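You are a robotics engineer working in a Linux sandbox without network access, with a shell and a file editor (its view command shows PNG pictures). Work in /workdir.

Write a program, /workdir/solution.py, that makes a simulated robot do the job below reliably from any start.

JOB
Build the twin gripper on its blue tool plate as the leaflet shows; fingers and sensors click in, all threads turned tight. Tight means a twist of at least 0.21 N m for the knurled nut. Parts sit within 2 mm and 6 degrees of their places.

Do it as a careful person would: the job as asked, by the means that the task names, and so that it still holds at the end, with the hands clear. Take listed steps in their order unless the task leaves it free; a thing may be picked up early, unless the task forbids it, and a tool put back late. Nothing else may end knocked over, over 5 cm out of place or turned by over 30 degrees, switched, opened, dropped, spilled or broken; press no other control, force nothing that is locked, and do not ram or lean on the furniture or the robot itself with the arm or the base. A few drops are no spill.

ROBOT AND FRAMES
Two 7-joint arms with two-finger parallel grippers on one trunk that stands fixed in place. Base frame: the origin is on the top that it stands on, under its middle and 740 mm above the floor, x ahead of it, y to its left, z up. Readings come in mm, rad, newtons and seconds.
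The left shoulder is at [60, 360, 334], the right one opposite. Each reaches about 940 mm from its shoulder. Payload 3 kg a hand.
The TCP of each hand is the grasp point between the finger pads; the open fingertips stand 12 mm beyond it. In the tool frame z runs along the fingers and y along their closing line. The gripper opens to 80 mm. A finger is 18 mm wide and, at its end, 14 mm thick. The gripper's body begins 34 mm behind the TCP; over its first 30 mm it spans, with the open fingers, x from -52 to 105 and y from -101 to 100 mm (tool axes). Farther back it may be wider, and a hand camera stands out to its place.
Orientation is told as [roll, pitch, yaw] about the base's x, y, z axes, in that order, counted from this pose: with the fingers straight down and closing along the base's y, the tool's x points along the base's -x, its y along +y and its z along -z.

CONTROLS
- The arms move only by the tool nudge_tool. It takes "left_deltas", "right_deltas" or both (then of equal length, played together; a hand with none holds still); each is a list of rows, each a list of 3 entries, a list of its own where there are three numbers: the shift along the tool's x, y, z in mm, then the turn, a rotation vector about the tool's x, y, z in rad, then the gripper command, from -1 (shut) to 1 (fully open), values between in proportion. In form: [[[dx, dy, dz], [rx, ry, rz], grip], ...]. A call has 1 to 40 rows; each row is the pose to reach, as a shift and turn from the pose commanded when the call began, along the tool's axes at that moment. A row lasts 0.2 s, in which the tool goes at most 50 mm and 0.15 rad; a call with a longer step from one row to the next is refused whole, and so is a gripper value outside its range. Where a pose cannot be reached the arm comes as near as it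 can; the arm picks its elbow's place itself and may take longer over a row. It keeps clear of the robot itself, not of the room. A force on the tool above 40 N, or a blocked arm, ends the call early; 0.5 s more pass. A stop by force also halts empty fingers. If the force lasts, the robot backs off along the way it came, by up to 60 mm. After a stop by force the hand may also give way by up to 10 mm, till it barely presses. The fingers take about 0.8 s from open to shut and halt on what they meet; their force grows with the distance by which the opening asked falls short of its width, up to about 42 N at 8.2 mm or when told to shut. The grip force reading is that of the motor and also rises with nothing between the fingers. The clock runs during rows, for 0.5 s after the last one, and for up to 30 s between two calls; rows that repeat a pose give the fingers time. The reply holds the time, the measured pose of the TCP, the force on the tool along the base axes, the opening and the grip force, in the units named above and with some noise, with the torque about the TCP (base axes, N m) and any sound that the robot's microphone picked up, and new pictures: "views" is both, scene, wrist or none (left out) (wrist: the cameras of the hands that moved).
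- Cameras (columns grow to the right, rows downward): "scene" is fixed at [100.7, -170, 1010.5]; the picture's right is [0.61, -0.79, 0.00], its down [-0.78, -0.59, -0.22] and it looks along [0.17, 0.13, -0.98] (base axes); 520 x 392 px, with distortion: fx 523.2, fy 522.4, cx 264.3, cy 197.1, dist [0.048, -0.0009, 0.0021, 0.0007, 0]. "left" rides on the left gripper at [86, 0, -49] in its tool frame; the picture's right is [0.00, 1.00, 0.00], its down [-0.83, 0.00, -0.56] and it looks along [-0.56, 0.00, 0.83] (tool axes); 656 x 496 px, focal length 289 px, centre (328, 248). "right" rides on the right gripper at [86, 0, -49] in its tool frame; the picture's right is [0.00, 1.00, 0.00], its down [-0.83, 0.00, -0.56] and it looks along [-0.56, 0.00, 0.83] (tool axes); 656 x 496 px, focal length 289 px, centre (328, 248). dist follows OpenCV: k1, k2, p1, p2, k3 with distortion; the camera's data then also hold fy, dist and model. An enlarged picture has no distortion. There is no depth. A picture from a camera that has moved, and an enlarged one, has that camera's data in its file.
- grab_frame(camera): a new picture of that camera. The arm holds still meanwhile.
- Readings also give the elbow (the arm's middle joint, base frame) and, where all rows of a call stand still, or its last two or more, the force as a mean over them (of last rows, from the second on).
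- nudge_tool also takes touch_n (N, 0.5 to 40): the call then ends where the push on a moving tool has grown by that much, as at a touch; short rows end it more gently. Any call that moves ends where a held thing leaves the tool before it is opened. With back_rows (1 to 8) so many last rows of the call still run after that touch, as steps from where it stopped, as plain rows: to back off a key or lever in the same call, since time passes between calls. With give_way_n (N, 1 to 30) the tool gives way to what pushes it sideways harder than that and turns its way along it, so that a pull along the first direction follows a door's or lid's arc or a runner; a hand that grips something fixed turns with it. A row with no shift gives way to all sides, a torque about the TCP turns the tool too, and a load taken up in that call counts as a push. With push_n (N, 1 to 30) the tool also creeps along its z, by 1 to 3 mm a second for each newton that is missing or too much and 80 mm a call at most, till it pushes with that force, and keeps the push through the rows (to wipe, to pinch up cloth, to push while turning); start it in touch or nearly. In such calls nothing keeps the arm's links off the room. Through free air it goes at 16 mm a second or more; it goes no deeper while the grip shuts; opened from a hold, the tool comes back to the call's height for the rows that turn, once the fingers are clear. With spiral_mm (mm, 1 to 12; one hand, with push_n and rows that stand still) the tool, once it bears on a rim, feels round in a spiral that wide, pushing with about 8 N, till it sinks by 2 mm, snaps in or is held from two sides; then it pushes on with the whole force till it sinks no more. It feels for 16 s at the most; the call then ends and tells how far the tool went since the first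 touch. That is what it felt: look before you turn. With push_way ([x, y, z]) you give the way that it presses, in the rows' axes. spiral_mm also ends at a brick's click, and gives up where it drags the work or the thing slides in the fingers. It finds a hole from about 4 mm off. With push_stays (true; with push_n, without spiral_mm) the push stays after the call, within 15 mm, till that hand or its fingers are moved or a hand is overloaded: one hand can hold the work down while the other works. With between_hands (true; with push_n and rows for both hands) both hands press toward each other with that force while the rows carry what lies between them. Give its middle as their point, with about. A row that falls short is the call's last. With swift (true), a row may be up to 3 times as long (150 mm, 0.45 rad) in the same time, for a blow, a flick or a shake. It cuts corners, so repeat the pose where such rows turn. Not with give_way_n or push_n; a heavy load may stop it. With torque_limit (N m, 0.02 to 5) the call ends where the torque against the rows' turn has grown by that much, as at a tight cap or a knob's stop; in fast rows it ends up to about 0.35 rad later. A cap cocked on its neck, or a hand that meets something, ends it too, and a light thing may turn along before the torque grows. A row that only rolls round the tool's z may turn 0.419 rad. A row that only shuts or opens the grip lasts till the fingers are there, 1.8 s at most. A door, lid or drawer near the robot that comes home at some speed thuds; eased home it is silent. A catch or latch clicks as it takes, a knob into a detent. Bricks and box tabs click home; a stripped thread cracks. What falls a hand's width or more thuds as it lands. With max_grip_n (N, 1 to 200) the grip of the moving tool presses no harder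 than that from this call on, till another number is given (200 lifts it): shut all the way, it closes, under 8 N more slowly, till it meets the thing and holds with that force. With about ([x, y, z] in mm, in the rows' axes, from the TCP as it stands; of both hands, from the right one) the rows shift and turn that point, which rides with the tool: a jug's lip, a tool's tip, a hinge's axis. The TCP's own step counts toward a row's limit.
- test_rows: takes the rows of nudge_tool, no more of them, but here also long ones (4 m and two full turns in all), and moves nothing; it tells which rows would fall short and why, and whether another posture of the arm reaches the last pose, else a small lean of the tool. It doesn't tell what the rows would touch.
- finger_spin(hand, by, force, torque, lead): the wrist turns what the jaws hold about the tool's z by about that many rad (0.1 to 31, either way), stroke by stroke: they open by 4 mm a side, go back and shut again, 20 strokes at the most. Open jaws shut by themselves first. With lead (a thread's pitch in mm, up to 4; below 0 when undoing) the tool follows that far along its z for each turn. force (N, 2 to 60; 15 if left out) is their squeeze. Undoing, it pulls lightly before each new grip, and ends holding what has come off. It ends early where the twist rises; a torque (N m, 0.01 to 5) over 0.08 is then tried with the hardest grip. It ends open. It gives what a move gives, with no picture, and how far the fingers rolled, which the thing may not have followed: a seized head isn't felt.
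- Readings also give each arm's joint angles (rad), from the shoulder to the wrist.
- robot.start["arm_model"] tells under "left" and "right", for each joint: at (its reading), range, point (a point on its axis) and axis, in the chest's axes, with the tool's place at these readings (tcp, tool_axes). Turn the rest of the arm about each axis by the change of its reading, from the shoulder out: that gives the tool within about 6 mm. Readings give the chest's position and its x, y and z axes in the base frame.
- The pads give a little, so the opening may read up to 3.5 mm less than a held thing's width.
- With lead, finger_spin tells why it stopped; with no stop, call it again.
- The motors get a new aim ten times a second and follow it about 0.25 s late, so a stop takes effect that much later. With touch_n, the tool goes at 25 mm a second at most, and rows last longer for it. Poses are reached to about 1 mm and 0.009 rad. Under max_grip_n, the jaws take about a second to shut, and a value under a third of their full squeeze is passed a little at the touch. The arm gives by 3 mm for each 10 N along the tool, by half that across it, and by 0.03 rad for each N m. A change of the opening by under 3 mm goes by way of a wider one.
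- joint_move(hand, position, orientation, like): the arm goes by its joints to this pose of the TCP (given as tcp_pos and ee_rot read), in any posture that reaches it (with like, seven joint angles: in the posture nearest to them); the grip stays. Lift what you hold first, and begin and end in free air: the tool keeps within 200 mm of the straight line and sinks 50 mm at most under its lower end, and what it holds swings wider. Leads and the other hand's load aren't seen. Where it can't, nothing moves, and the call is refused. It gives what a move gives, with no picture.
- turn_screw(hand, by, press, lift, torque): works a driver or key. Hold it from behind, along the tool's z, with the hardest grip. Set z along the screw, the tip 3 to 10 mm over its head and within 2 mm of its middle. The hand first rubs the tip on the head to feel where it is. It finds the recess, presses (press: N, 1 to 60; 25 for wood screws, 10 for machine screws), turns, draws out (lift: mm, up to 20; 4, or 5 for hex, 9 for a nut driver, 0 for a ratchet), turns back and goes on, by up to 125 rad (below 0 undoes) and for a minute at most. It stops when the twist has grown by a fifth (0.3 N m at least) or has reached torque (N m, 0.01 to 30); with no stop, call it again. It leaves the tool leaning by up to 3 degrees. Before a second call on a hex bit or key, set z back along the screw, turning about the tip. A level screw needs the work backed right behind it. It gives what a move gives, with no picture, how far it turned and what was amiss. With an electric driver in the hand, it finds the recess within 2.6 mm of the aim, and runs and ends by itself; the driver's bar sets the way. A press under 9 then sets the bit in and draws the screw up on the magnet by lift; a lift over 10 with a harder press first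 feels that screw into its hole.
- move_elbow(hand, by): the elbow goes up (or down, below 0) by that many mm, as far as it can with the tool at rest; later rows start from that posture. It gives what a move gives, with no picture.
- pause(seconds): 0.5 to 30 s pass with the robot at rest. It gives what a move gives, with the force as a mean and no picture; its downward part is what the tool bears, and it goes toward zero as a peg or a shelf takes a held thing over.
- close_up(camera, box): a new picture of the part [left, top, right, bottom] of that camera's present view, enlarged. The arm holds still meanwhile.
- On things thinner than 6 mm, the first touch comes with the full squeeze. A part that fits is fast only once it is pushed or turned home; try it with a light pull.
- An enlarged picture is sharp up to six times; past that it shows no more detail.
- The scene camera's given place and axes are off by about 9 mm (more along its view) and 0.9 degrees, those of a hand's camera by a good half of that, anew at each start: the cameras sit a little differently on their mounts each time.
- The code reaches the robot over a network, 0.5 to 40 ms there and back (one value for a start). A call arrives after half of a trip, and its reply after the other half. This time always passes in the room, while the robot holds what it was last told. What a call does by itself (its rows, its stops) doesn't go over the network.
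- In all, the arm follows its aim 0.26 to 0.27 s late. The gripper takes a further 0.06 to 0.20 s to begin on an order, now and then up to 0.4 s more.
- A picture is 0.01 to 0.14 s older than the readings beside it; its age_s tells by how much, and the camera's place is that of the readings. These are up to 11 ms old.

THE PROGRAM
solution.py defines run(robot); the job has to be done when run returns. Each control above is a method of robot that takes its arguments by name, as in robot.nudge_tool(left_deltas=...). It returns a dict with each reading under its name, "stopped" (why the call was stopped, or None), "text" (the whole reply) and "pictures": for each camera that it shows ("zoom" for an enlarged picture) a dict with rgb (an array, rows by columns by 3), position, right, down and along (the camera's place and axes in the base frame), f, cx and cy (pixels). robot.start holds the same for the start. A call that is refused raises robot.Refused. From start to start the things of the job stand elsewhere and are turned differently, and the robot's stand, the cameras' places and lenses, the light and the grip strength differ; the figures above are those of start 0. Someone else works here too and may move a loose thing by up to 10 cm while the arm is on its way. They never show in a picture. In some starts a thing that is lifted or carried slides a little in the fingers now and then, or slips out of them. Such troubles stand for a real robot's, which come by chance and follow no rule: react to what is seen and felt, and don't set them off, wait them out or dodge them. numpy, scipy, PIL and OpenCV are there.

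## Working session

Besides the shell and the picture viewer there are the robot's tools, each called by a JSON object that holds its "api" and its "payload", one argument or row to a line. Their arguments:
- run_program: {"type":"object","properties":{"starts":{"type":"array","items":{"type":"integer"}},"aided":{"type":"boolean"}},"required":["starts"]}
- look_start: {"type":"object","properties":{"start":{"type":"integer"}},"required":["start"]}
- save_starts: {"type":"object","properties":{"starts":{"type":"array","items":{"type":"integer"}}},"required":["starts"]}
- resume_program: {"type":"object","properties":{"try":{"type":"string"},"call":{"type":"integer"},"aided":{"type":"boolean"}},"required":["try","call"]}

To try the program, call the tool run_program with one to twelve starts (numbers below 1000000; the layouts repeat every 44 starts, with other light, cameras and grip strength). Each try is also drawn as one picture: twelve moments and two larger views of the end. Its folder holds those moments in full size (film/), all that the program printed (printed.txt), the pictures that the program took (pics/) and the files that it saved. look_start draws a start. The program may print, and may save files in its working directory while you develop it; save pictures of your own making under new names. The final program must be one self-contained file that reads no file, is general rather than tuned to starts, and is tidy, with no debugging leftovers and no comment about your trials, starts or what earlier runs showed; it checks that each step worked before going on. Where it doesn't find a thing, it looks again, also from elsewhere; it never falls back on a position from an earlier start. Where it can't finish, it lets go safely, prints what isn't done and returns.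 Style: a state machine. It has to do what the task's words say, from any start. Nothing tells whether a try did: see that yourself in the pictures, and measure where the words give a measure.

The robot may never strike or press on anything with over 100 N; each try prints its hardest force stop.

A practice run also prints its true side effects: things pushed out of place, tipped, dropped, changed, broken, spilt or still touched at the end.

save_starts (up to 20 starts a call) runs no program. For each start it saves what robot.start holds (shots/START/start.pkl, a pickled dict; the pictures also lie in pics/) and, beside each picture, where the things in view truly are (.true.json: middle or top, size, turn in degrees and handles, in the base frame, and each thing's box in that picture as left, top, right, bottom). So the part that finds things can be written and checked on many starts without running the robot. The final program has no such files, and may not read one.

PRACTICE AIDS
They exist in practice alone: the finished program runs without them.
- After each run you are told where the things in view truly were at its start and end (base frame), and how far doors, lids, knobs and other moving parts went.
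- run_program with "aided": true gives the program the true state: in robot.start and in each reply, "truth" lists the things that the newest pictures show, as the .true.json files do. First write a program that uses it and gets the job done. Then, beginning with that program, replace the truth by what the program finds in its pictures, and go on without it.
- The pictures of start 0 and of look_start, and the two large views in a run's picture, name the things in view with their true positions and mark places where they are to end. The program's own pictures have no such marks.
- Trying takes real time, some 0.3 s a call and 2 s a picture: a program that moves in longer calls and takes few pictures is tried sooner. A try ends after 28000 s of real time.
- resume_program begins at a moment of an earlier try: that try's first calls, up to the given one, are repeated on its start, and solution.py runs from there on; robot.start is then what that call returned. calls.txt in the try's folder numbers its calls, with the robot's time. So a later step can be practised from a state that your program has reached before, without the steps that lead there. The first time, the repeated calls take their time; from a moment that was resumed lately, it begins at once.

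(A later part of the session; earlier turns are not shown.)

```bash
cd /workdir; ls; wc -l src/*.py
```

```text
build.py
dev_log.py
dev_record.py
exp24.py
exp25.py
exp27.py
exp_nut.py
exp_run.py
exp_set.py
mkexp.py
pics
runs
shots
solution.py
src
start0
tmp
    88 src/a_head.py
   228 src/b_shapes.py
   180 src/c_vision.py
   185 src/d_space.py
   255 src/e_arm.py
   128 src/f_search.py
   254 src/g_scene.py
   405 src/h_plan.py
   525 src/i_build.py
  2248 total
```

```bash
cd /workdir; cat src/a_head.py src/b_shapes.py
```

```text
"""Builds the twin gripper on its tool plate.

The hand cameras survey the mat and are calibrated on the plate. A state machine then fetches
one part after the other, fits it by sight and touch, and checks it before it goes on.
Lengths are in mm, angles in rad, and a pose is a 4 x 4 matrix in the base frame.
"""
import contextlib
import functools
import itertools
from dataclasses import dataclass

import cv2
import numpy as np
from scipy import ndimage
from scipy.sparse import csgraph
from scipy.spatial.transform import Rotation


# ---------------------------------------------------------------- poses

X, Y, Z = np.eye(3)
NO_POINTS = np.zeros((0, 3))
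DOWN = np.diag([-1.0, 1.0, -1.0, 1.0])  # the tool with its fingers straight down


def shift(x=0.0, y=0.0, z=0.0):
    pose = np.eye(4)
    pose[:3, 3] = x, y, z
    return pose


def turn(vector):
    pose = np.eye(4)
    pose[:3, :3] = cv2.Rodrigues(np.array(vector, float))[0]
    return pose


def turned(point, angle):
    """The pose that turns things about the vertical through a point."""
    return shift(*point) @ turn(angle * Z) @ shift(*-point)


def twist(six):
    """The pose made of a shift and a rotation vector."""
    return shift(*six[:3]) @ turn(six[3:])


def untwist(pose):
    return np.r_[pose[:3, 3], Rotation.from_matrix(pose[:3, :3]).as_rotvec()]


def inverse(pose):
    return np.linalg.inv(pose)


def carry(pose, points):
    """Points given in a frame, in the frame that holds its pose (or each of its poses)."""
    return np.asarray(points) @ np.swapaxes(pose[..., :3, :3], -1, -2) + pose[..., None, :3, 3]


def cross(a, b):
    return a[..., [1, 2, 0]] * b[..., [2, 0, 1]] - a[..., [2, 0, 1]] * b[..., [1, 2, 0]]


def unit(vectors):
    return vectors / np.maximum(np.linalg.norm(vectors, axis=-1, keepdims=True), 1e-9)


def distance(a, b):
    """How far two poses are apart, seen from above."""
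    return float(np.linalg.norm(a[:2, 3] - b[:2, 3]))


def spread(low, high, step):
    """Evenly spaced values from low to high, at most a step apart."""
    return np.linspace(low, high, int(np.ceil(abs(high - low) / step)) + 1)


def circle(count):
    return np.arange(count) * 2 * np.pi / count


class Trouble(Exception):
    """A step did not go as planned."""


class NoWay(Trouble):
    """An arm cannot get to where it should go."""


# ---------------------------------------------------------------- shapes

def line(a, b, step):
    """Samples of a straight edge: rows of a point and the edge's direction there."""
    a, b = np.asarray(a, float), np.asarray(b, float)
    count = max(1, round(np.linalg.norm(b - a) / step))
    points = a + (b - a) * ((np.arange(count) + 0.5) / count)[:, None]
    return np.hstack([points, np.tile(unit(b - a), (count, 1))])


def ring(x, y, z, radius, step):
    angle = circle(max(10, round(2 * np.pi * radius / step)))
    cos, sin, flat = np.cos(angle), np.sin(angle), np.zeros_like(angle)
    return np.c_[x + radius * cos, y + radius * sin, z + flat, -sin, cos, flat]


def across_slab(start, way, low, high):
    """Between which shares of its way a ray is within the bounds."""
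    way = np.where(abs(way) < 1e-9, 1e-9, way)
    a, b = (low - start) / way, (high - start) / way
    return np.minimum(a, b), np.maximum(a, b)


class Box:
    """A block; one without thickness is a mark on a face."""

    def __init__(self, a, b, paint=None):
        self.low, self.high = np.minimum(a, b).astype(float), np.maximum(a, b).astype(float)
        self.paint = paint
        self.flat = (self.high - self.low).min() == 0
        self.corners = np.array(list(itertools.product(*zip(self.low, self.high))))

    def moved(self, offset):
        return Box(self.low + offset, self.high + offset, self.paint)

    def holds(self, points, margin=0.0):
        return ((points >= self.low - margin) & (points <= self.high + margin)).all(-1)

    def blocks(self, points, eye):
        enter, leave = across_slab(points, eye - points, self.low + 0.2, self.high - 0.2)
        return np.maximum(enter.max(-1), 0) < np.minimum(leave.min(-1), 1)

    def skin(self, step):
        """Points on the faces, with their normals."""
        faces = []
        for axis, (level, sign) in itertools.product(range(3), ((self.low, -1), (self.high, 1))):
            lines = [spread(low, high, step) for low, high in zip(self.low, self.high)]
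            lines[axis] = level[axis:axis + 1]
            face = np.stack(np.meshgrid(*lines), -1).reshape(-1, 3)
            faces.append(np.hstack([face, np.tile(sign * np.eye(3)[axis], (len(face), 1))]))
        return np.vstack(faces)

    def inner(self, depth):
        """The same shape with its faces' borders left out by so much."""
        depth = np.minimum(depth, (self.high - self.low) / 2)
        return Box(self.low + depth, self.high - depth), depth

    def edges(self, step):
        corners = np.unique(self.corners, axis=0)
        return np.vstack([line(a, b, step) for a, b in itertools.combinations(corners, 2)
                          if np.count_nonzero(a - b) == 1])

    def outline(self, eye, step):
        return np.zeros((0, 6))


class Rod:
    """An upright cylinder with chamfered ends; one without height is a round mark."""

    def __init__(self, radius, bottom, top, paint=None, at=(0, 0), chamfer=0.0):
        self.radius, self.bottom, self.top, self.chamfer = radius, bottom, top, chamfer
        self.at, self.paint, self.flat = np.array(at, float), paint, bottom == top

    def moved(self, offset):
        return Rod(self.radius, self.bottom + offset[2], self.top + offset[2], self.paint,
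                   self.at + offset[:2], self.chamfer)

    def holds(self, points, margin=0.0):
        return ((np.linalg.norm(points[..., :2] - self.at, axis=-1) <= self.radius + margin)
                & (points[..., 2] >= self.bottom - margin) & (points[..., 2] <= self.top + margin))

    def blocks(self, points, eye):
        way = eye - points
        enter, leave = across_slab(points[:, 2], way[:, 2], self.bottom + 0.2, self.top - 0.2)
        enter, leave = np.maximum(enter, 0), np.minimum(leave, 1)
        offset, way = points[:, :2] - self.at, way[:, :2]
        nearest = np.clip(-(offset * way).sum(1) / ((way ** 2).sum(1) + 1e-9), enter, leave)
        return (enter < leave) & (np.linalg.norm(offset + nearest[:, None] * way, axis=1) < self.radius - 0.2)

    def skin(self, step):
        faces = []
        for z in spread(self.bottom, self.top, step):
            rim = ring(*self.at, z, self.radius, step)
            faces.append(np.hstack([rim[:, :3], cross(rim[:, 3:], Z)]))
        for (z, sign), radius in itertools.product(((self.bottom, -1), (self.top, 1)),
                                                   spread(0, self.radius, step)[1:]):
            rim = ring(*self.at, z, radius, step)
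            faces.append(np.hstack([rim[:, :3], np.tile(sign * Z, (len(rim), 1))]))
        return np.vstack(faces)

    def inner(self, depth):
        depth = np.array([depth, depth, min(depth, (self.top - self.bottom) / 2)])
        return Rod(self.radius - depth[0], self.bottom + depth[2], self.top - depth[2], at=self.at), depth

    def edges(self, step):
        return np.vstack([ring(*self.at, z, self.radius, step)
                          for z in {self.bottom + self.chamfer, self.top - self.chamfer}])

    def outline(self, eye, step):
        """The two lines along which the side turns away from the eye."""
        offset = eye[:2] - self.at
        if self.flat or np.linalg.norm(offset) < 3 * self.radius:
            return np.zeros((0, 6))
        angles = np.arctan2(offset[1], offset[0]) + np.arccos(self.radius / np.linalg.norm(offset)) * np.r_[-1, 1]
        feet = self.at + self.radius * np.c_[np.cos(angles), np.sin(angles)]
        return np.vstack([line((*foot, self.bottom + 1), (*foot, self.top - 1), step) for foot in feet])


PAINTS = ('mat', 'grey', 'dark', 'blue', 'green', 'orange', 'yellow', 'brass')


class Kind:
    """The shape of one sort of thing, with the samples by which pictures are matched to it."""

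    def __init__(self, name, shapes, rests=(np.eye(4),), step=2.0, rounded=False):
        self.name, self.shapes, self.step, self.rounded = name, shapes, step, rounded
        self.solids = [shape for shape in shapes if not shape.flat]
        self.points = np.vstack([solid.skin(1.9)[:, :3] for solid in self.solids])
        self.coarse = np.vstack([solid.skin(9)[:, :3] for solid in self.solids])
        self.middle = (self.points.min(0) + self.points.max(0)) / 2
        self.radius = np.linalg.norm(self.points - self.middle, axis=1).max()
        self.rests = [self.on_table(rest) for rest in rests]
        self.attitudes = [turn(tilt * X) @ turn(spin * Z) @ shift(*-self.middle) for tilt in spread(0, np.pi, 0.4)
                          for spin in circle(1 if rounded else max(1, round(12 * np.sin(tilt))))]
        self.edges = np.vstack([self.creases(shape) for shape in shapes])
        self.patches = np.vstack([self.painted(shape) for shape in shapes if shape.paint])

    def on_table(self, pose):
        """The pose with the thing's middle over the origin and its lowest point at zero."""
        x, y, _ = carry(pose, [self.middle])[0]
        return shift(-x, -y, -carry(pose, self.points)[:, 2].min()) @ pose

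    def holds(self, points, margin=0.0):
        return np.any([solid.holds(points, margin) for solid in self.solids], axis=0)

    def blocks(self, points, eye):
        return np.any([solid.blocks(points, eye) for solid in self.solids], axis=0)

    def creases(self, shape):
        """A shape's edges, less those where it runs flush into another one."""
        edges = shape.edges(self.step)
        if shape.flat or isinstance(shape, Rod):
            return edges
        first = np.roll(edges[:, 3:], 1, axis=1)
        second = np.roll(first, 1, axis=1)
        filled = sum(self.holds(edges[:, :3] + 0.2 * (a * first + b * second)).astype(int)
                     for a, b in itertools.product((-1, 1), repeat=2))
        return edges[filled % 2 == 1]

    def painted(self, shape):
        """Rows of a point on the open surface, its normal and the number of its paint."""
        inner, depth = shape.inner(1.3)
        skin = inner.skin(1.5 * self.step)
        skin[:, :3] += skin[:, 3:] * depth
        keep = ~self.holds(skin[:, :3] + 0.5 * skin[:, 3:])
        if shape.flat:
            keep &= self.holds(skin[:, :3] - 0.5 * skin[:, 3:]) & (abs(skin[:, 3:]) @ depth == 0)
        else:
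            for mark in self.shapes:
                keep &= ~(mark.flat & mark.holds(skin[:, :3], 1.0))
        return np.c_[skin[keep], np.full(keep.sum(), PAINTS.index(shape.paint))]

    def visible_edges(self, eye):
        edges = np.vstack([self.edges] + [solid.outline(eye, self.step) for solid in self.solids])
        rays = unit(eye - edges[:, :3])
        return edges[~self.blocks(edges[:, :3] + 1.2 * rays, eye) & (abs((rays * edges[:, 3:]).sum(1)) < 0.95)]

    def visible_patches(self, eye):
        patches = self.patches[(unit(eye - self.patches[:, :3]) * self.patches[:, 3:6]).sum(1) > 0.35]
        return patches[~self.blocks(patches[:, :3], eye)]


def finger(name, paint, side):
    """A finger whose blade stands on the given side (in x) of its base."""
    shapes = [Box((-4.5, -4.5, 0), (4.5, 4.5, 9), 'grey'), Box((-8, -8, 9), (8, 8, 21), paint),
              Box((0, -8, 21), (8 * side, 8, 53), paint)]
    rests = [np.eye(4), turn(np.pi / 2 * X), turn(-np.pi / 2 * X), turn(side * np.pi / 2 * Y),
             turn(-side * (np.pi / 2 + 0.245) * Y), turn(np.pi * X)]
    return Kind(name, shapes, rests)


SIDES = (-1, 1)
PLATE = Kind('tool plate', [
    Box((-90, -60, 0), (90, 60, 12), 'blue'), Box((-25, -53, 12), (25, -39, 12), 'grey'),
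    *[Rod(4, 12, 27, at=(52 * side, -42), chamfer=1.0) for side in SIDES],
    *[Rod(radius, 12, 12, at=(52 * side, y)) for side in SIDES for radius, y in ((7, 12), (5, 47))]], step=4.0)
BUSH = Kind('centring bush', [
    Rod(6, 0, 19, 'brass', chamfer=1.0), Rod(3, 19, 19, 'dark'), Rod(3, 0, 0, 'dark')],
    [np.eye(4), turn(np.pi / 2 * X)], step=1.5, rounded=True)
BODY = Kind('gripper body', [
    Box((-23, -14, 0), (23, 14, 46), 'grey'), Box((-14, -68, 0), (14, -14, 8), 'grey'),
    *[Box((2.5 * side, -11, 46), (22.5 * side, 11, 58), 'grey') for side in SIDES],
    *[Box((7.2 * side, -5.3, 58), (17.8 * side, 5.3, 58), 'dark') for side in SIDES],
    Box((-23, -14, 18), (23, -14, 28), 'dark'), Rod(4.6, 8, 8, at=(0, -54))],
    [np.eye(4), turn(np.pi / 2 * Y), turn(-np.pi / 2 * Y), turn(-np.pi / 2 * X), turn(np.pi * X),
     turn(0.72 * X)], step=3.0)
NUT = Kind('knurled nut', [
    Rod(14, 5.7, 16, 'grey', chamfer=0.6), Rod(9, 0, 5.7, 'grey'), Rod(4.3, 16, 16), Rod(4.3, 0, 0)],
    [np.eye(4), turn(np.pi / 2 * X), turn(np.pi * X)], rounded=True)
SENSOR = Kind('sleeve sensor', [
    Rod(4, 0, 8.2, 'grey', chamfer=0.6), Rod(8.4, 8.2, 12.4, 'grey'), Rod(6, 12.4, 32.3, 'grey'),
    Rod(7, 32.3, 58, 'yellow', chamfer=0.4)],
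    [np.eye(4), turn(1.6 * X), turn(np.pi * X)], rounded=True)
VEE = finger('vee finger', 'green', 1)
FLAT = finger('flat finger', 'orange', -1)
HOLES = [(x, y) for x in (-22, 22) for y in (-22, 22)]  # of the finger stand; a peg fits them only crosswise
STAND_FEET = [Box((-62, -12, 0), (62, 12, 3.3), 'grey'), *[Rod(5, 3.3, 5.5, at=(52 * side, 0)) for side in SIDES]]
FINGER_STAND = Kind('finger stand', [
    Box((-40, -40, 0), (40, 40, 15.8), 'grey'), *STAND_FEET,
    *[Box((x - 4.6, y - 4.6, 15.8), (x + 4.6, y + 4.6, 15.8)) for x, y in HOLES]], step=4.0)
SENSOR_STAND = Kind('sensor stand', [
    Box((-40, -15, 0), (40, 15, 15.8), 'grey'), *STAND_FEET,
    *[Rod(4.7, 15.8, 15.8, at=(22 * side, 0)) for side in SIDES]], step=4.0)
PARTS = (BUSH, BODY, NUT, SENSOR, VEE, FLAT)
FINGERS = (VEE, FLAT)
CLICKING = (SENSOR, VEE, FLAT)
```

```bash
cd /workdir; cat src/c_vision.py src/d_space.py
```

```text
# ---------------------------------------------------------------- pictures

PICTURE = np.array([656.0, 496.0])
FOCAL = 289.0
MAT_COLOUR = np.array([-0.31, -0.2, 4.7], np.float32)
CAMERA = shift(86, 0, -49) @ turn(-0.595 * Y) @ turn(np.pi / 2 * Z)  # in the tool frame


def edge_field(image, floor):
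    """Per pixel the clear edge that runs there, as cos and sin of twice its normal's angle."""
    dx, dy = (cv2.Sobel(image, cv2.CV_32F, *order, scale=1 / 8) for order in ((1, 0), (0, 1)))
    xx, yy, xy = (cv2.GaussianBlur((a * b).sum(2), (0, 0), 0.6) for a, b in ((dx, dx), (dy, dy), (dx, dy)))
    return np.dstack([xx - yy, 2 * xy]) / (xx + yy + floor ** 2)[..., None]


def sample(image, pixels):
    """An image's values at an array of pixels; zero outside of it."""
    flat = pixels.reshape(-1, 2).astype(np.float32)
    padded = np.resize(flat, (len(flat) // 1000 + 1, 1000, 2))
    values = cv2.remap(image, padded, None, cv2.INTER_LINEAR)
    return values.reshape(-1, *image.shape[2:])[:len(flat)].reshape(pixels.shape[:-1] + image.shape[2:])


def ramp(values, none, full):
    """Zero at one bound and beyond, one at the other bound and beyond."""
    return np.clip((values - none) / (full - none), 0, 1)


class View:
    """One picture of a hand camera."""

    def __init__(self, picture, arm, past_load=False):
        self.arm, self.opening = arm, arm.width
        self.covered = [arm.load] if past_load and len(arm.load) else []
        self.rgb = picture['rgb']
        self.focal, self.centre = picture['f'], np.array([picture['cx'], picture['cy']]) - 0.5
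        self.reported = shift(*picture['position'])
        axes = np.array([picture['right'], picture['down'], picture['along']]).T
        self.reported[:3, :3] = Rotation.from_matrix(axes).as_matrix()
        self.tool = self.reported @ inverse(CAMERA)
        colours = self.colours()[::4, ::4]
        greenish = (abs(colours - MAT_COLOUR) < (0.15, 0.15, 1.2)).all(-1)
        if greenish.mean() > 0.25 and self.focal < 1.5 * FOCAL:
            arm.mat_colour = np.median(colours[greenish], axis=0)

    @property
    def pose(self):
        return self.reported @ self.arm.mount

    @property
    def eye(self):
        return self.pose[:3, 3]

    def project(self, points):
        seen = carry(inverse(self.pose), points)
        return seen[..., :2] / np.maximum(seen[..., 2:], 1) * self.focal + self.centre

    def scale(self, point):
        """Pixels per mm at a point."""
        return self.focal / max((point - self.eye) @ self.pose[:3, 2], 1)

    def colours(self):
        """Per pixel the logarithms of red over green, of blue over green and of green."""
        red, green, blue = cv2.split(np.log(cv2.GaussianBlur(self.rgb.astype(np.float32), (0, 0), 0.7) + 4))
        return np.dstack([red - green, blue - green, green])

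    def paints(self):
        """Per pixel how well it matches each paint (0 to 255), judged against the mat's colour."""
        red, blue, light = cv2.split(self.colours() - self.arm.mat_colour)
        matches = {
            'mat': ramp(np.hypot(red, blue), 0.12, 0.06) * ramp(light, -1.6, -1.1),
            'grey': ramp(np.hypot(red - 0.3, blue - 0.13), 0.22, 0.13) * ramp(light, -1.3, -0.8),
            'dark': ramp(light, -0.3, -0.8),
            'blue': ramp(blue - red, 0.15, 0.4) * ramp(blue, 0.15, 0.3),
            'green': ramp(red, -0.15, -0.4) * ramp(blue, 0.2, 0.0),
            'orange': ramp(red, 0.48, 0.62) * ramp(blue, 0.0, -0.2),
            'yellow': ramp(blue, -0.15, -0.35) * ramp(abs(red - 0.38), 0.25, 0.15) * ramp(light, -0.8, -0.4),
            'brass': ramp(blue - 0.4 * red, -0.1, -0.25) * ramp(abs(red - 0.3), 0.5, 0.38)}
        return (255 * np.dstack([matches[paint] for paint in PAINTS])).astype(np.uint8)

    def tone(self):
        return cv2.GaussianBlur(np.sqrt(self.rgb.astype(np.float32)), (0, 0), 0.6)

    def edge_field(self):
        return edge_field(self.tone, 0.25)

    def free(self):
        """One where the picture is not covered by the hand itself."""
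        mask = np.ones(self.rgb.shape[:2], np.uint8)
        for points in [box.corners for box in finger_boxes(self.opening) + HAND[:1]] + self.covered:
            points = carry(self.tool, points + 1.2 * np.sign(points - points.mean(0)))
            cv2.fillConvexPoly(mask, cv2.convexHull(self.project(points).round().astype(np.int32)), 0)
        return cv2.erode(mask, np.ones((5, 5), np.uint8), borderValue=0)

    def sees(self, points, others=()):
        """Which points show in the picture, with other things standing in the way."""
        seen = sample(self.free, self.project(points)) > 0
        for other in others:
            if seen.any():
                to_other = inverse(other.pose)
                seen[seen] = ~other.kind.blocks(carry(to_other, points[seen]), carry(to_other, [self.eye])[0])
        return seen

    def edges_of(self, kind, pose, others=()):
        """The edge samples of a thing that show in this picture, in its own frame."""
        edges = kind.visible_edges(carry(inverse(pose), [self.eye])[0])
        points = carry(pose, edges[:, :3])
        return edges[self.sees(points + 1.2 * unit(self.eye - points), others)]

    def edge_support(self, kind, pose, others):
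        """For each edge sample in view, how clearly the picture has an edge along it."""
        edges = self.edges_of(kind, pose, others)
        points, directions = carry(pose, edges[:, :3]), edges[:, 3:] @ pose[:3, :3].T
        du, dv = unit(self.project(points + 0.1 * directions) - self.project(points)).T
        normals = unit(cross(points - self.eye, directions))
        found = sample(self.edge_field, self.project(points + np.array([-0.5, 0, 0.5])[:, None, None] * normals))
        return np.max(found[..., 0] * (dv ** 2 - du ** 2) - found[..., 1] * 2 * du * dv, axis=0)

    def paint_support(self, kind, pose, others):
        """For each patch in view, how well it has its paint. Bare metal mirrors the mat unless it faces up."""
        patches = kind.visible_patches(carry(inverse(pose), [self.eye])[0])
        points, normals = carry(pose, patches[:, :3]), patches[:, 3:6] @ pose[:3, :3].T
        paints = patches[:, 6].astype(int)
        keep = ((paints > PAINTS.index('dark')) | (normals[:, 2] > 0.6)) & self.sees(points + 0.5 * normals, others)
        return sample(self.paints, self.project(points[keep]))[np.arange(keep.sum()), paints[keep]] / 255

    def find_edges(self, points, directions, reach):
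        """For each edge sample a plane through the eye and the picture's nearest edge, and a weight."""
        normals = unit(cross(points - self.eye, directions))
        pixel = 1 / self.scale(points.mean(0))
        reach = max(reach, 1.3 * pixel)
        step = max(0.5 * pixel, reach / 12)
        offsets = np.arange(-np.ceil(reach / step) - 2, np.ceil(reach / step) + 3) * step
        grid = points[:, None] + normals[:, None] * offsets[:, None]
        profile = np.mean([sample(self.tone, self.project(grid + along * directions[:, None]))
                           for along in (-0.6, 0, 0.6)], axis=0)
        slope = np.linalg.norm(profile[:, 2:] - profile[:, :-2], axis=2)
        before, here, after = slope[:, :-2], slope[:, 1:-1], slope[:, 2:]
        offsets = offsets[2:-2]
        appeal = np.where((here >= before) & (here > after), np.sqrt(here), 0) * np.exp(-(offsets / reach) ** 2)
        best = np.arange(len(points)), appeal.argmax(1)
        bend = np.maximum(2 * here[best] - before[best] - after[best], 1e-6)
        offset = offsets[best[1]] + step * np.clip((after[best] - before[best]) / bend / 2, -0.5, 0.5)
        weight = (appeal[best] > 0) * here[best] ** 2 / (here[best] ** 2 + 0.5 ** 2)
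        return unit(cross(points + normals * offset[:, None] - self.eye, directions)), weight


def fit(kind, views, model, spreads, reaches, others=()):
    """The numbers for which model(numbers, view), a pose, lays a thing's edges on the pictures'."""
    spreads = np.asarray(spreads, float)
    numbers = np.zeros(len(spreads))
    for reach in reaches:
        found = []
        for view in views:
            pose = model(numbers, view)
            edges = view.edges_of(kind, pose, others)
            if len(edges) > 5:
                points = carry(pose, edges[:, :3])
                normals, weights = view.find_edges(points, edges[:, 3:] @ pose[:3, :3].T, reach)
                slopes = [((carry(model(numbers + 1e-3 * change, view), edges[:, :3]) - points) * normals).sum(1)
                          for change in np.diag(spreads)]
                noise = np.full(len(points), np.hypot(0.15, 0.4 / view.scale(points.mean(0))))
                found.append(np.c_[((points - view.eye) * normals).sum(1), weights, noise, 1e3 * np.array(slopes).T])
        if not found:
            break
        found = np.vstack(found)
        (misses, weights, noise), slopes = found[:, :3].T, found[:, 3:]
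        step = np.zeros(len(spreads))
        for _ in range(5):
            trust = weights / noise ** 2 / (1 + ((misses + slopes @ step) / np.maximum(noise, reach / 4)) ** 2) / 6
            step = -np.linalg.solve(slopes.T @ (slopes * trust[:, None]) + np.eye(len(spreads)),
                                    slopes.T @ (misses * trust) + numbers / spreads)
        numbers = numbers + step * spreads
    return numbers


# ---------------------------------------------------------------- the robot's shape and its room

HAND = [Box((-21, -104, -111), (21, 104, -35)),     # palm
        Box((-53, -18, -82), (-21, 18, -45)),       # connector
        Box((78, -14, -82), (112, 14, -49)),        # camera
        Box((21, -10, -100), (85, 10, -68)),        # its bracket
        Box((-44, -44, -160), (44, 90, -108))]      # flange
FOOT = 60, 360     # where the left arm stands; the right one is opposite
FINGERTIP = 12.5   # how far the fingers reach beyond the TCP
BALL = np.array([[0, 0, -1]] + [[np.cos(a) * r, np.sin(a) * r, z]
                                for r, z in ((1, 0), (0.7, -0.7)) for a in circle(8)])


@functools.lru_cache(maxsize=64)
def finger_boxes(opening):
    layers = ((9, 0, 15, -5, FINGERTIP), (10, 7, 21, -12, -5), (10, 9, 26.5, -36, -12))
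    return [Box((-half, side * (opening / 2 + inner), top), (half, side * (opening / 2 + outer), tip))
            for side in (-1, 1) for half, inner, outer, top, tip in layers]


def shell(boxes, step):
    """Points on the boxes, but for their faces toward the wrist."""
    skin = np.vstack([box.skin(step) for box in boxes])
    return np.unique(skin[skin[:, 5] > -1, :3], axis=0)


HAND_POINTS = shell(HAND, 14)


@functools.lru_cache(maxsize=64)
def hand_points(opening):
    return np.vstack([shell(finger_boxes(opening), 9), HAND_POINTS])


class Relief:
    """The height of whatever stands at each place of the table."""
    CELL = 2.0
    CORNER = np.array([-340.0, -1100.0])
    SIZE = (600, 1100)
    MARGINS = (2, 4, 8, 14, 24)
    NOTHING, WALL = -100.0, 2000.0

    def __init__(self, heights=None):
        self.heights = np.full(self.SIZE, self.NOTHING, np.float32) if heights is None else heights.copy()
        self.widened = {}

    @classmethod
    def cells(cls, points):
        return tuple(np.clip((points[..., axis] - corner) / cls.CELL + 0.5, 0, size - 1).astype(int)
                     for axis, (corner, size) in enumerate(zip(cls.CORNER, cls.SIZE)))

    @classmethod
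    @functools.cache
    def places(cls):
        return np.indices(cls.SIZE) * cls.CELL + cls.CORNER[:, None, None]

    @classmethod
    def of_room(cls, edge=-450.0):
        """The arms' feet, the camera mast, the walls, and the shelf that stands beyond the table's right edge."""
        relief = cls()
        x, y = cls.places()
        relief.heights[np.hypot(x - FOOT[0], abs(y) - FOOT[1]) < 99] = 225
        relief.heights[np.hypot(x, y) < 54] = 42
        relief.heights[(abs(y) < 30) & (x > -30) & (x < 73)] = 102
        relief.heights[np.hypot(np.maximum(x + 5, 0), y) < 38] = cls.WALL
        relief.heights[(x > 700) | (x < -300) | (y > 980) | (y < edge - 530) | ((x < 0) & (y < edge - 40))] = cls.WALL
        return relief

    def add(self, points):
        np.maximum.at(self.heights, self.cells(points), points[:, 2])
        self.widened = {}
        return self

    def widen(self, margin):
        """The heights with everything made wider by the margin."""
        if margin not in self.widened:
            reach = int(np.ceil(margin / self.CELL))
            disc = np.hypot(*(np.indices((2 * reach + 1,) * 2) - reach)) <= reach + 0.3
            self.widened[margin] = cv2.dilate(self.heights, disc.astype(np.uint8))
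        return self.widened[margin]

    def clearance(self, points, margins=MARGINS):
        """The room that each set of points has; zero or less where it touches something."""
        cells, heights = np.ravel_multi_index(self.cells(points), self.SIZE), points[..., 2].astype(np.float32)
        return np.max([np.minimum((heights - self.widen(margin).take(cells)).min(-1), margin)
                       for margin in margins], axis=0)


class Kinematics:
    """Joint angles to poses and back, for many poses at once."""
    PARKED = np.array([0.7, 0.22, -1.5, 2.25, 0.2, 0.85, -0.8])  # the shoulder's narrow side faces the other arm's work
    RADII = np.array([72, 64, 62, 58, 58, 64, 64, 64, 60, 60, 60, 56, 44, 56, 56, 56, 48.0])
    TRUNK, WRIST = slice(0, 5), slice(13, None)  # which of these balls belong to the arm's foot and to its end
    SLACK = 0.45  # a distance from the joints' ends that is wide enough

    def __init__(self, start, side):
        model = start['arm_model'][side]
        chest = shift(*start['chest position'])
        chest[:3, :3] = np.array(start['chest axes']).T
        tool = shift(*model['tcp'])
        tool[:3, :3] = np.array(model['tool_axes']).T
        self.tool = chest @ tool
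        self.zero = np.array(model['at'])
        self.low, self.high = np.array(model['range']).T
        points, axes = carry(chest, model['point']), unit(np.array(model['axis']) @ chest[:3, :3].T)
        self.shoulder, self.upward = points[0], np.sign(axes[0, 2])
        self.lines = np.stack([np.c_[points, np.ones(7)], np.c_[axes, np.zeros(7)]], -1)
        self.screws = np.zeros((7, 4, 4))  # how each joint moves what it carries, for each rad
        self.screws[:, :3] = np.swapaxes(cross(axes[:, None], np.stack([np.vstack([X, Y, Z, -p]) for p in points])), 1, 2)
        self.inner_side = -np.sign(self.forward(0 * self.zero[None])[2][0, 5, 1] * self.shoulder[1])

    def forward(self, joints):
        """The tool's poses, and a point and the direction of each joint's axis."""
        angles, screws = (joints - self.zero).T[..., None, None], self.screws[:, None]
        frames = np.eye(4) + np.sin(angles) * screws + (1 - np.cos(angles)) * (screws @ screws)
        for i in range(1, 7):
            frames[i] = frames[i - 1] @ frames[i]
        points, axes = (frames[..., :3, :] @ self.lines[:, None]).transpose(3, 1, 0, 2)
        return frames[-1] @ self.tool, points, axes

    def solve(self, poses, seeds):
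        """Joint angles near the seeds but away from the joints' ends, and whether they reach the poses."""
        joints = np.array(seeds, float)
        miss = np.ones(len(joints))
        for turn_number in range(22):
            todo = np.flatnonzero((miss > 3e-4) & ((miss < 0.15) | (turn_number < 10)))
            if not len(todo):
                break
            tool, points, axes = self.forward(joints[todo])
            rest = poses[todo, :3, :3] @ np.swapaxes(tool[:, :3, :3], 1, 2)
            axis = rest[:, [2, 0, 1], [1, 2, 0]] - rest[:, [1, 2, 0], [2, 0, 1]]
            angle = np.arctan2(np.linalg.norm(axis, axis=1), np.trace(rest, axis1=1, axis2=2) - 1)
            error = np.hstack([(poses[todo, :3, 3] - tool[:, :3, 3]) / 300, unit(axis) * angle[:, None]])
            miss[todo] = np.linalg.norm(error, axis=1)
            slopes = np.concatenate([cross(axes, tool[:, None, :3, 3] - points) / 300, axes], 2)
            ease = np.clip(joints[todo], self.low + self.SLACK, self.high - self.SLACK) - joints[todo]
            ease *= 0.5 * (turn_number < 10)
            error -= (ease[:, None] @ slopes)[:, 0]
            normal = np.swapaxes(slopes, 1, 2) @ slopes + 1e-3 * np.eye(6)
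            step = ease + (slopes @ np.linalg.solve(normal, error[..., None]))[..., 0]
            step /= np.maximum(1, abs(step).max(1, keepdims=True) / 0.5)
            joints[todo] = np.clip(joints[todo] + step, self.low + 0.03, self.high - 0.03)
        return joints, miss < 2e-3

    def seeds(self, poses, swivel, flip):
        """Rough joint angles for the poses, with the third and the fifth joint as given."""
        wrist = poses[:, :3, 3] - 210 * poses[:, :3, 2] - self.shoulder
        bearing = np.arctan2(wrist[:, 1], wrist[:, 0])
        seeds = np.tile([0, 0.3, swivel, 2.8, flip, 0.1, 0] if flip else [0, 0.2, swivel, 2.2, 0, 0.75, 0], (len(poses), 1))
        seeds[:, 0] = self.upward * bearing - swivel
        tool, _, axes = self.forward(seeds)
        rest = np.swapaxes(tool[:, :3, :3], 1, 2) @ poses[:, :3, :3]
        roll = np.arctan2(rest[:, 1, 0] - rest[:, 0, 1], rest[:, 0, 0] + rest[:, 1, 1])
        middle = (self.low[6] + self.high[6]) / 2
        seeds[:, 6] = (roll * (axes[:, 6] * tool[:, :3, 2]).sum(1) - middle + np.pi) % (2 * np.pi) - np.pi + middle
        return seeds

    def slack(self, joints):
        """How far each posture is from a joint's end and from a stretched elbow."""
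        ends = np.minimum(joints - self.low, self.high - joints)
        ends[:, 3] = np.minimum(2 * ends[:, 3], joints[:, 3] - 0.7)
        return ends.min(1)

    def balls(self, joints):
        """The middles of balls that cover the arm, from its foot to its flange."""
        tool, points, axes = self.forward(joints)
        shoulder, top, elbow, wrist, flange = (points[:, i] for i in (1, 2, 3, 4, 6))
        back = axes[:, 4] * np.sign(((elbow - wrist) * axes[:, 4]).sum(1, keepdims=True))
        return np.stack(
            [shoulder - drop * Z for drop in (310, 220, 130)]
            + [shoulder + side * 72 * axes[:, 1] for side in SIDES]
            + [shoulder + share * (top - shoulder) for share in (0.25, 0.55, 0.85)]
            + [elbow + side * 52 * axes[:, 3] for side in SIDES]
            + [wrist + length * back + self.inner_side * offset * axes[:, 5]
               for length, offset in ((300, 0), (205, 25), (105, 80), (0, 75), (0, 0))]
            + [flange - length * tool[:, :3, 2] for length in (130, 55)], 1)


def gap_to_balls(points, radii, balls, ball_radii):
    """The least gap between each set of points (or balls) and its set of balls."""
    square = ((points ** 2).sum(-1)[..., None] + (balls ** 2).sum(-1)[..., None, :]
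              - 2 * points @ np.swapaxes(balls, -1, -2))
    return (np.sqrt(np.maximum(square, 0)) - np.reshape(radii, (-1, 1)) - ball_radii).min((-1, -2))
```

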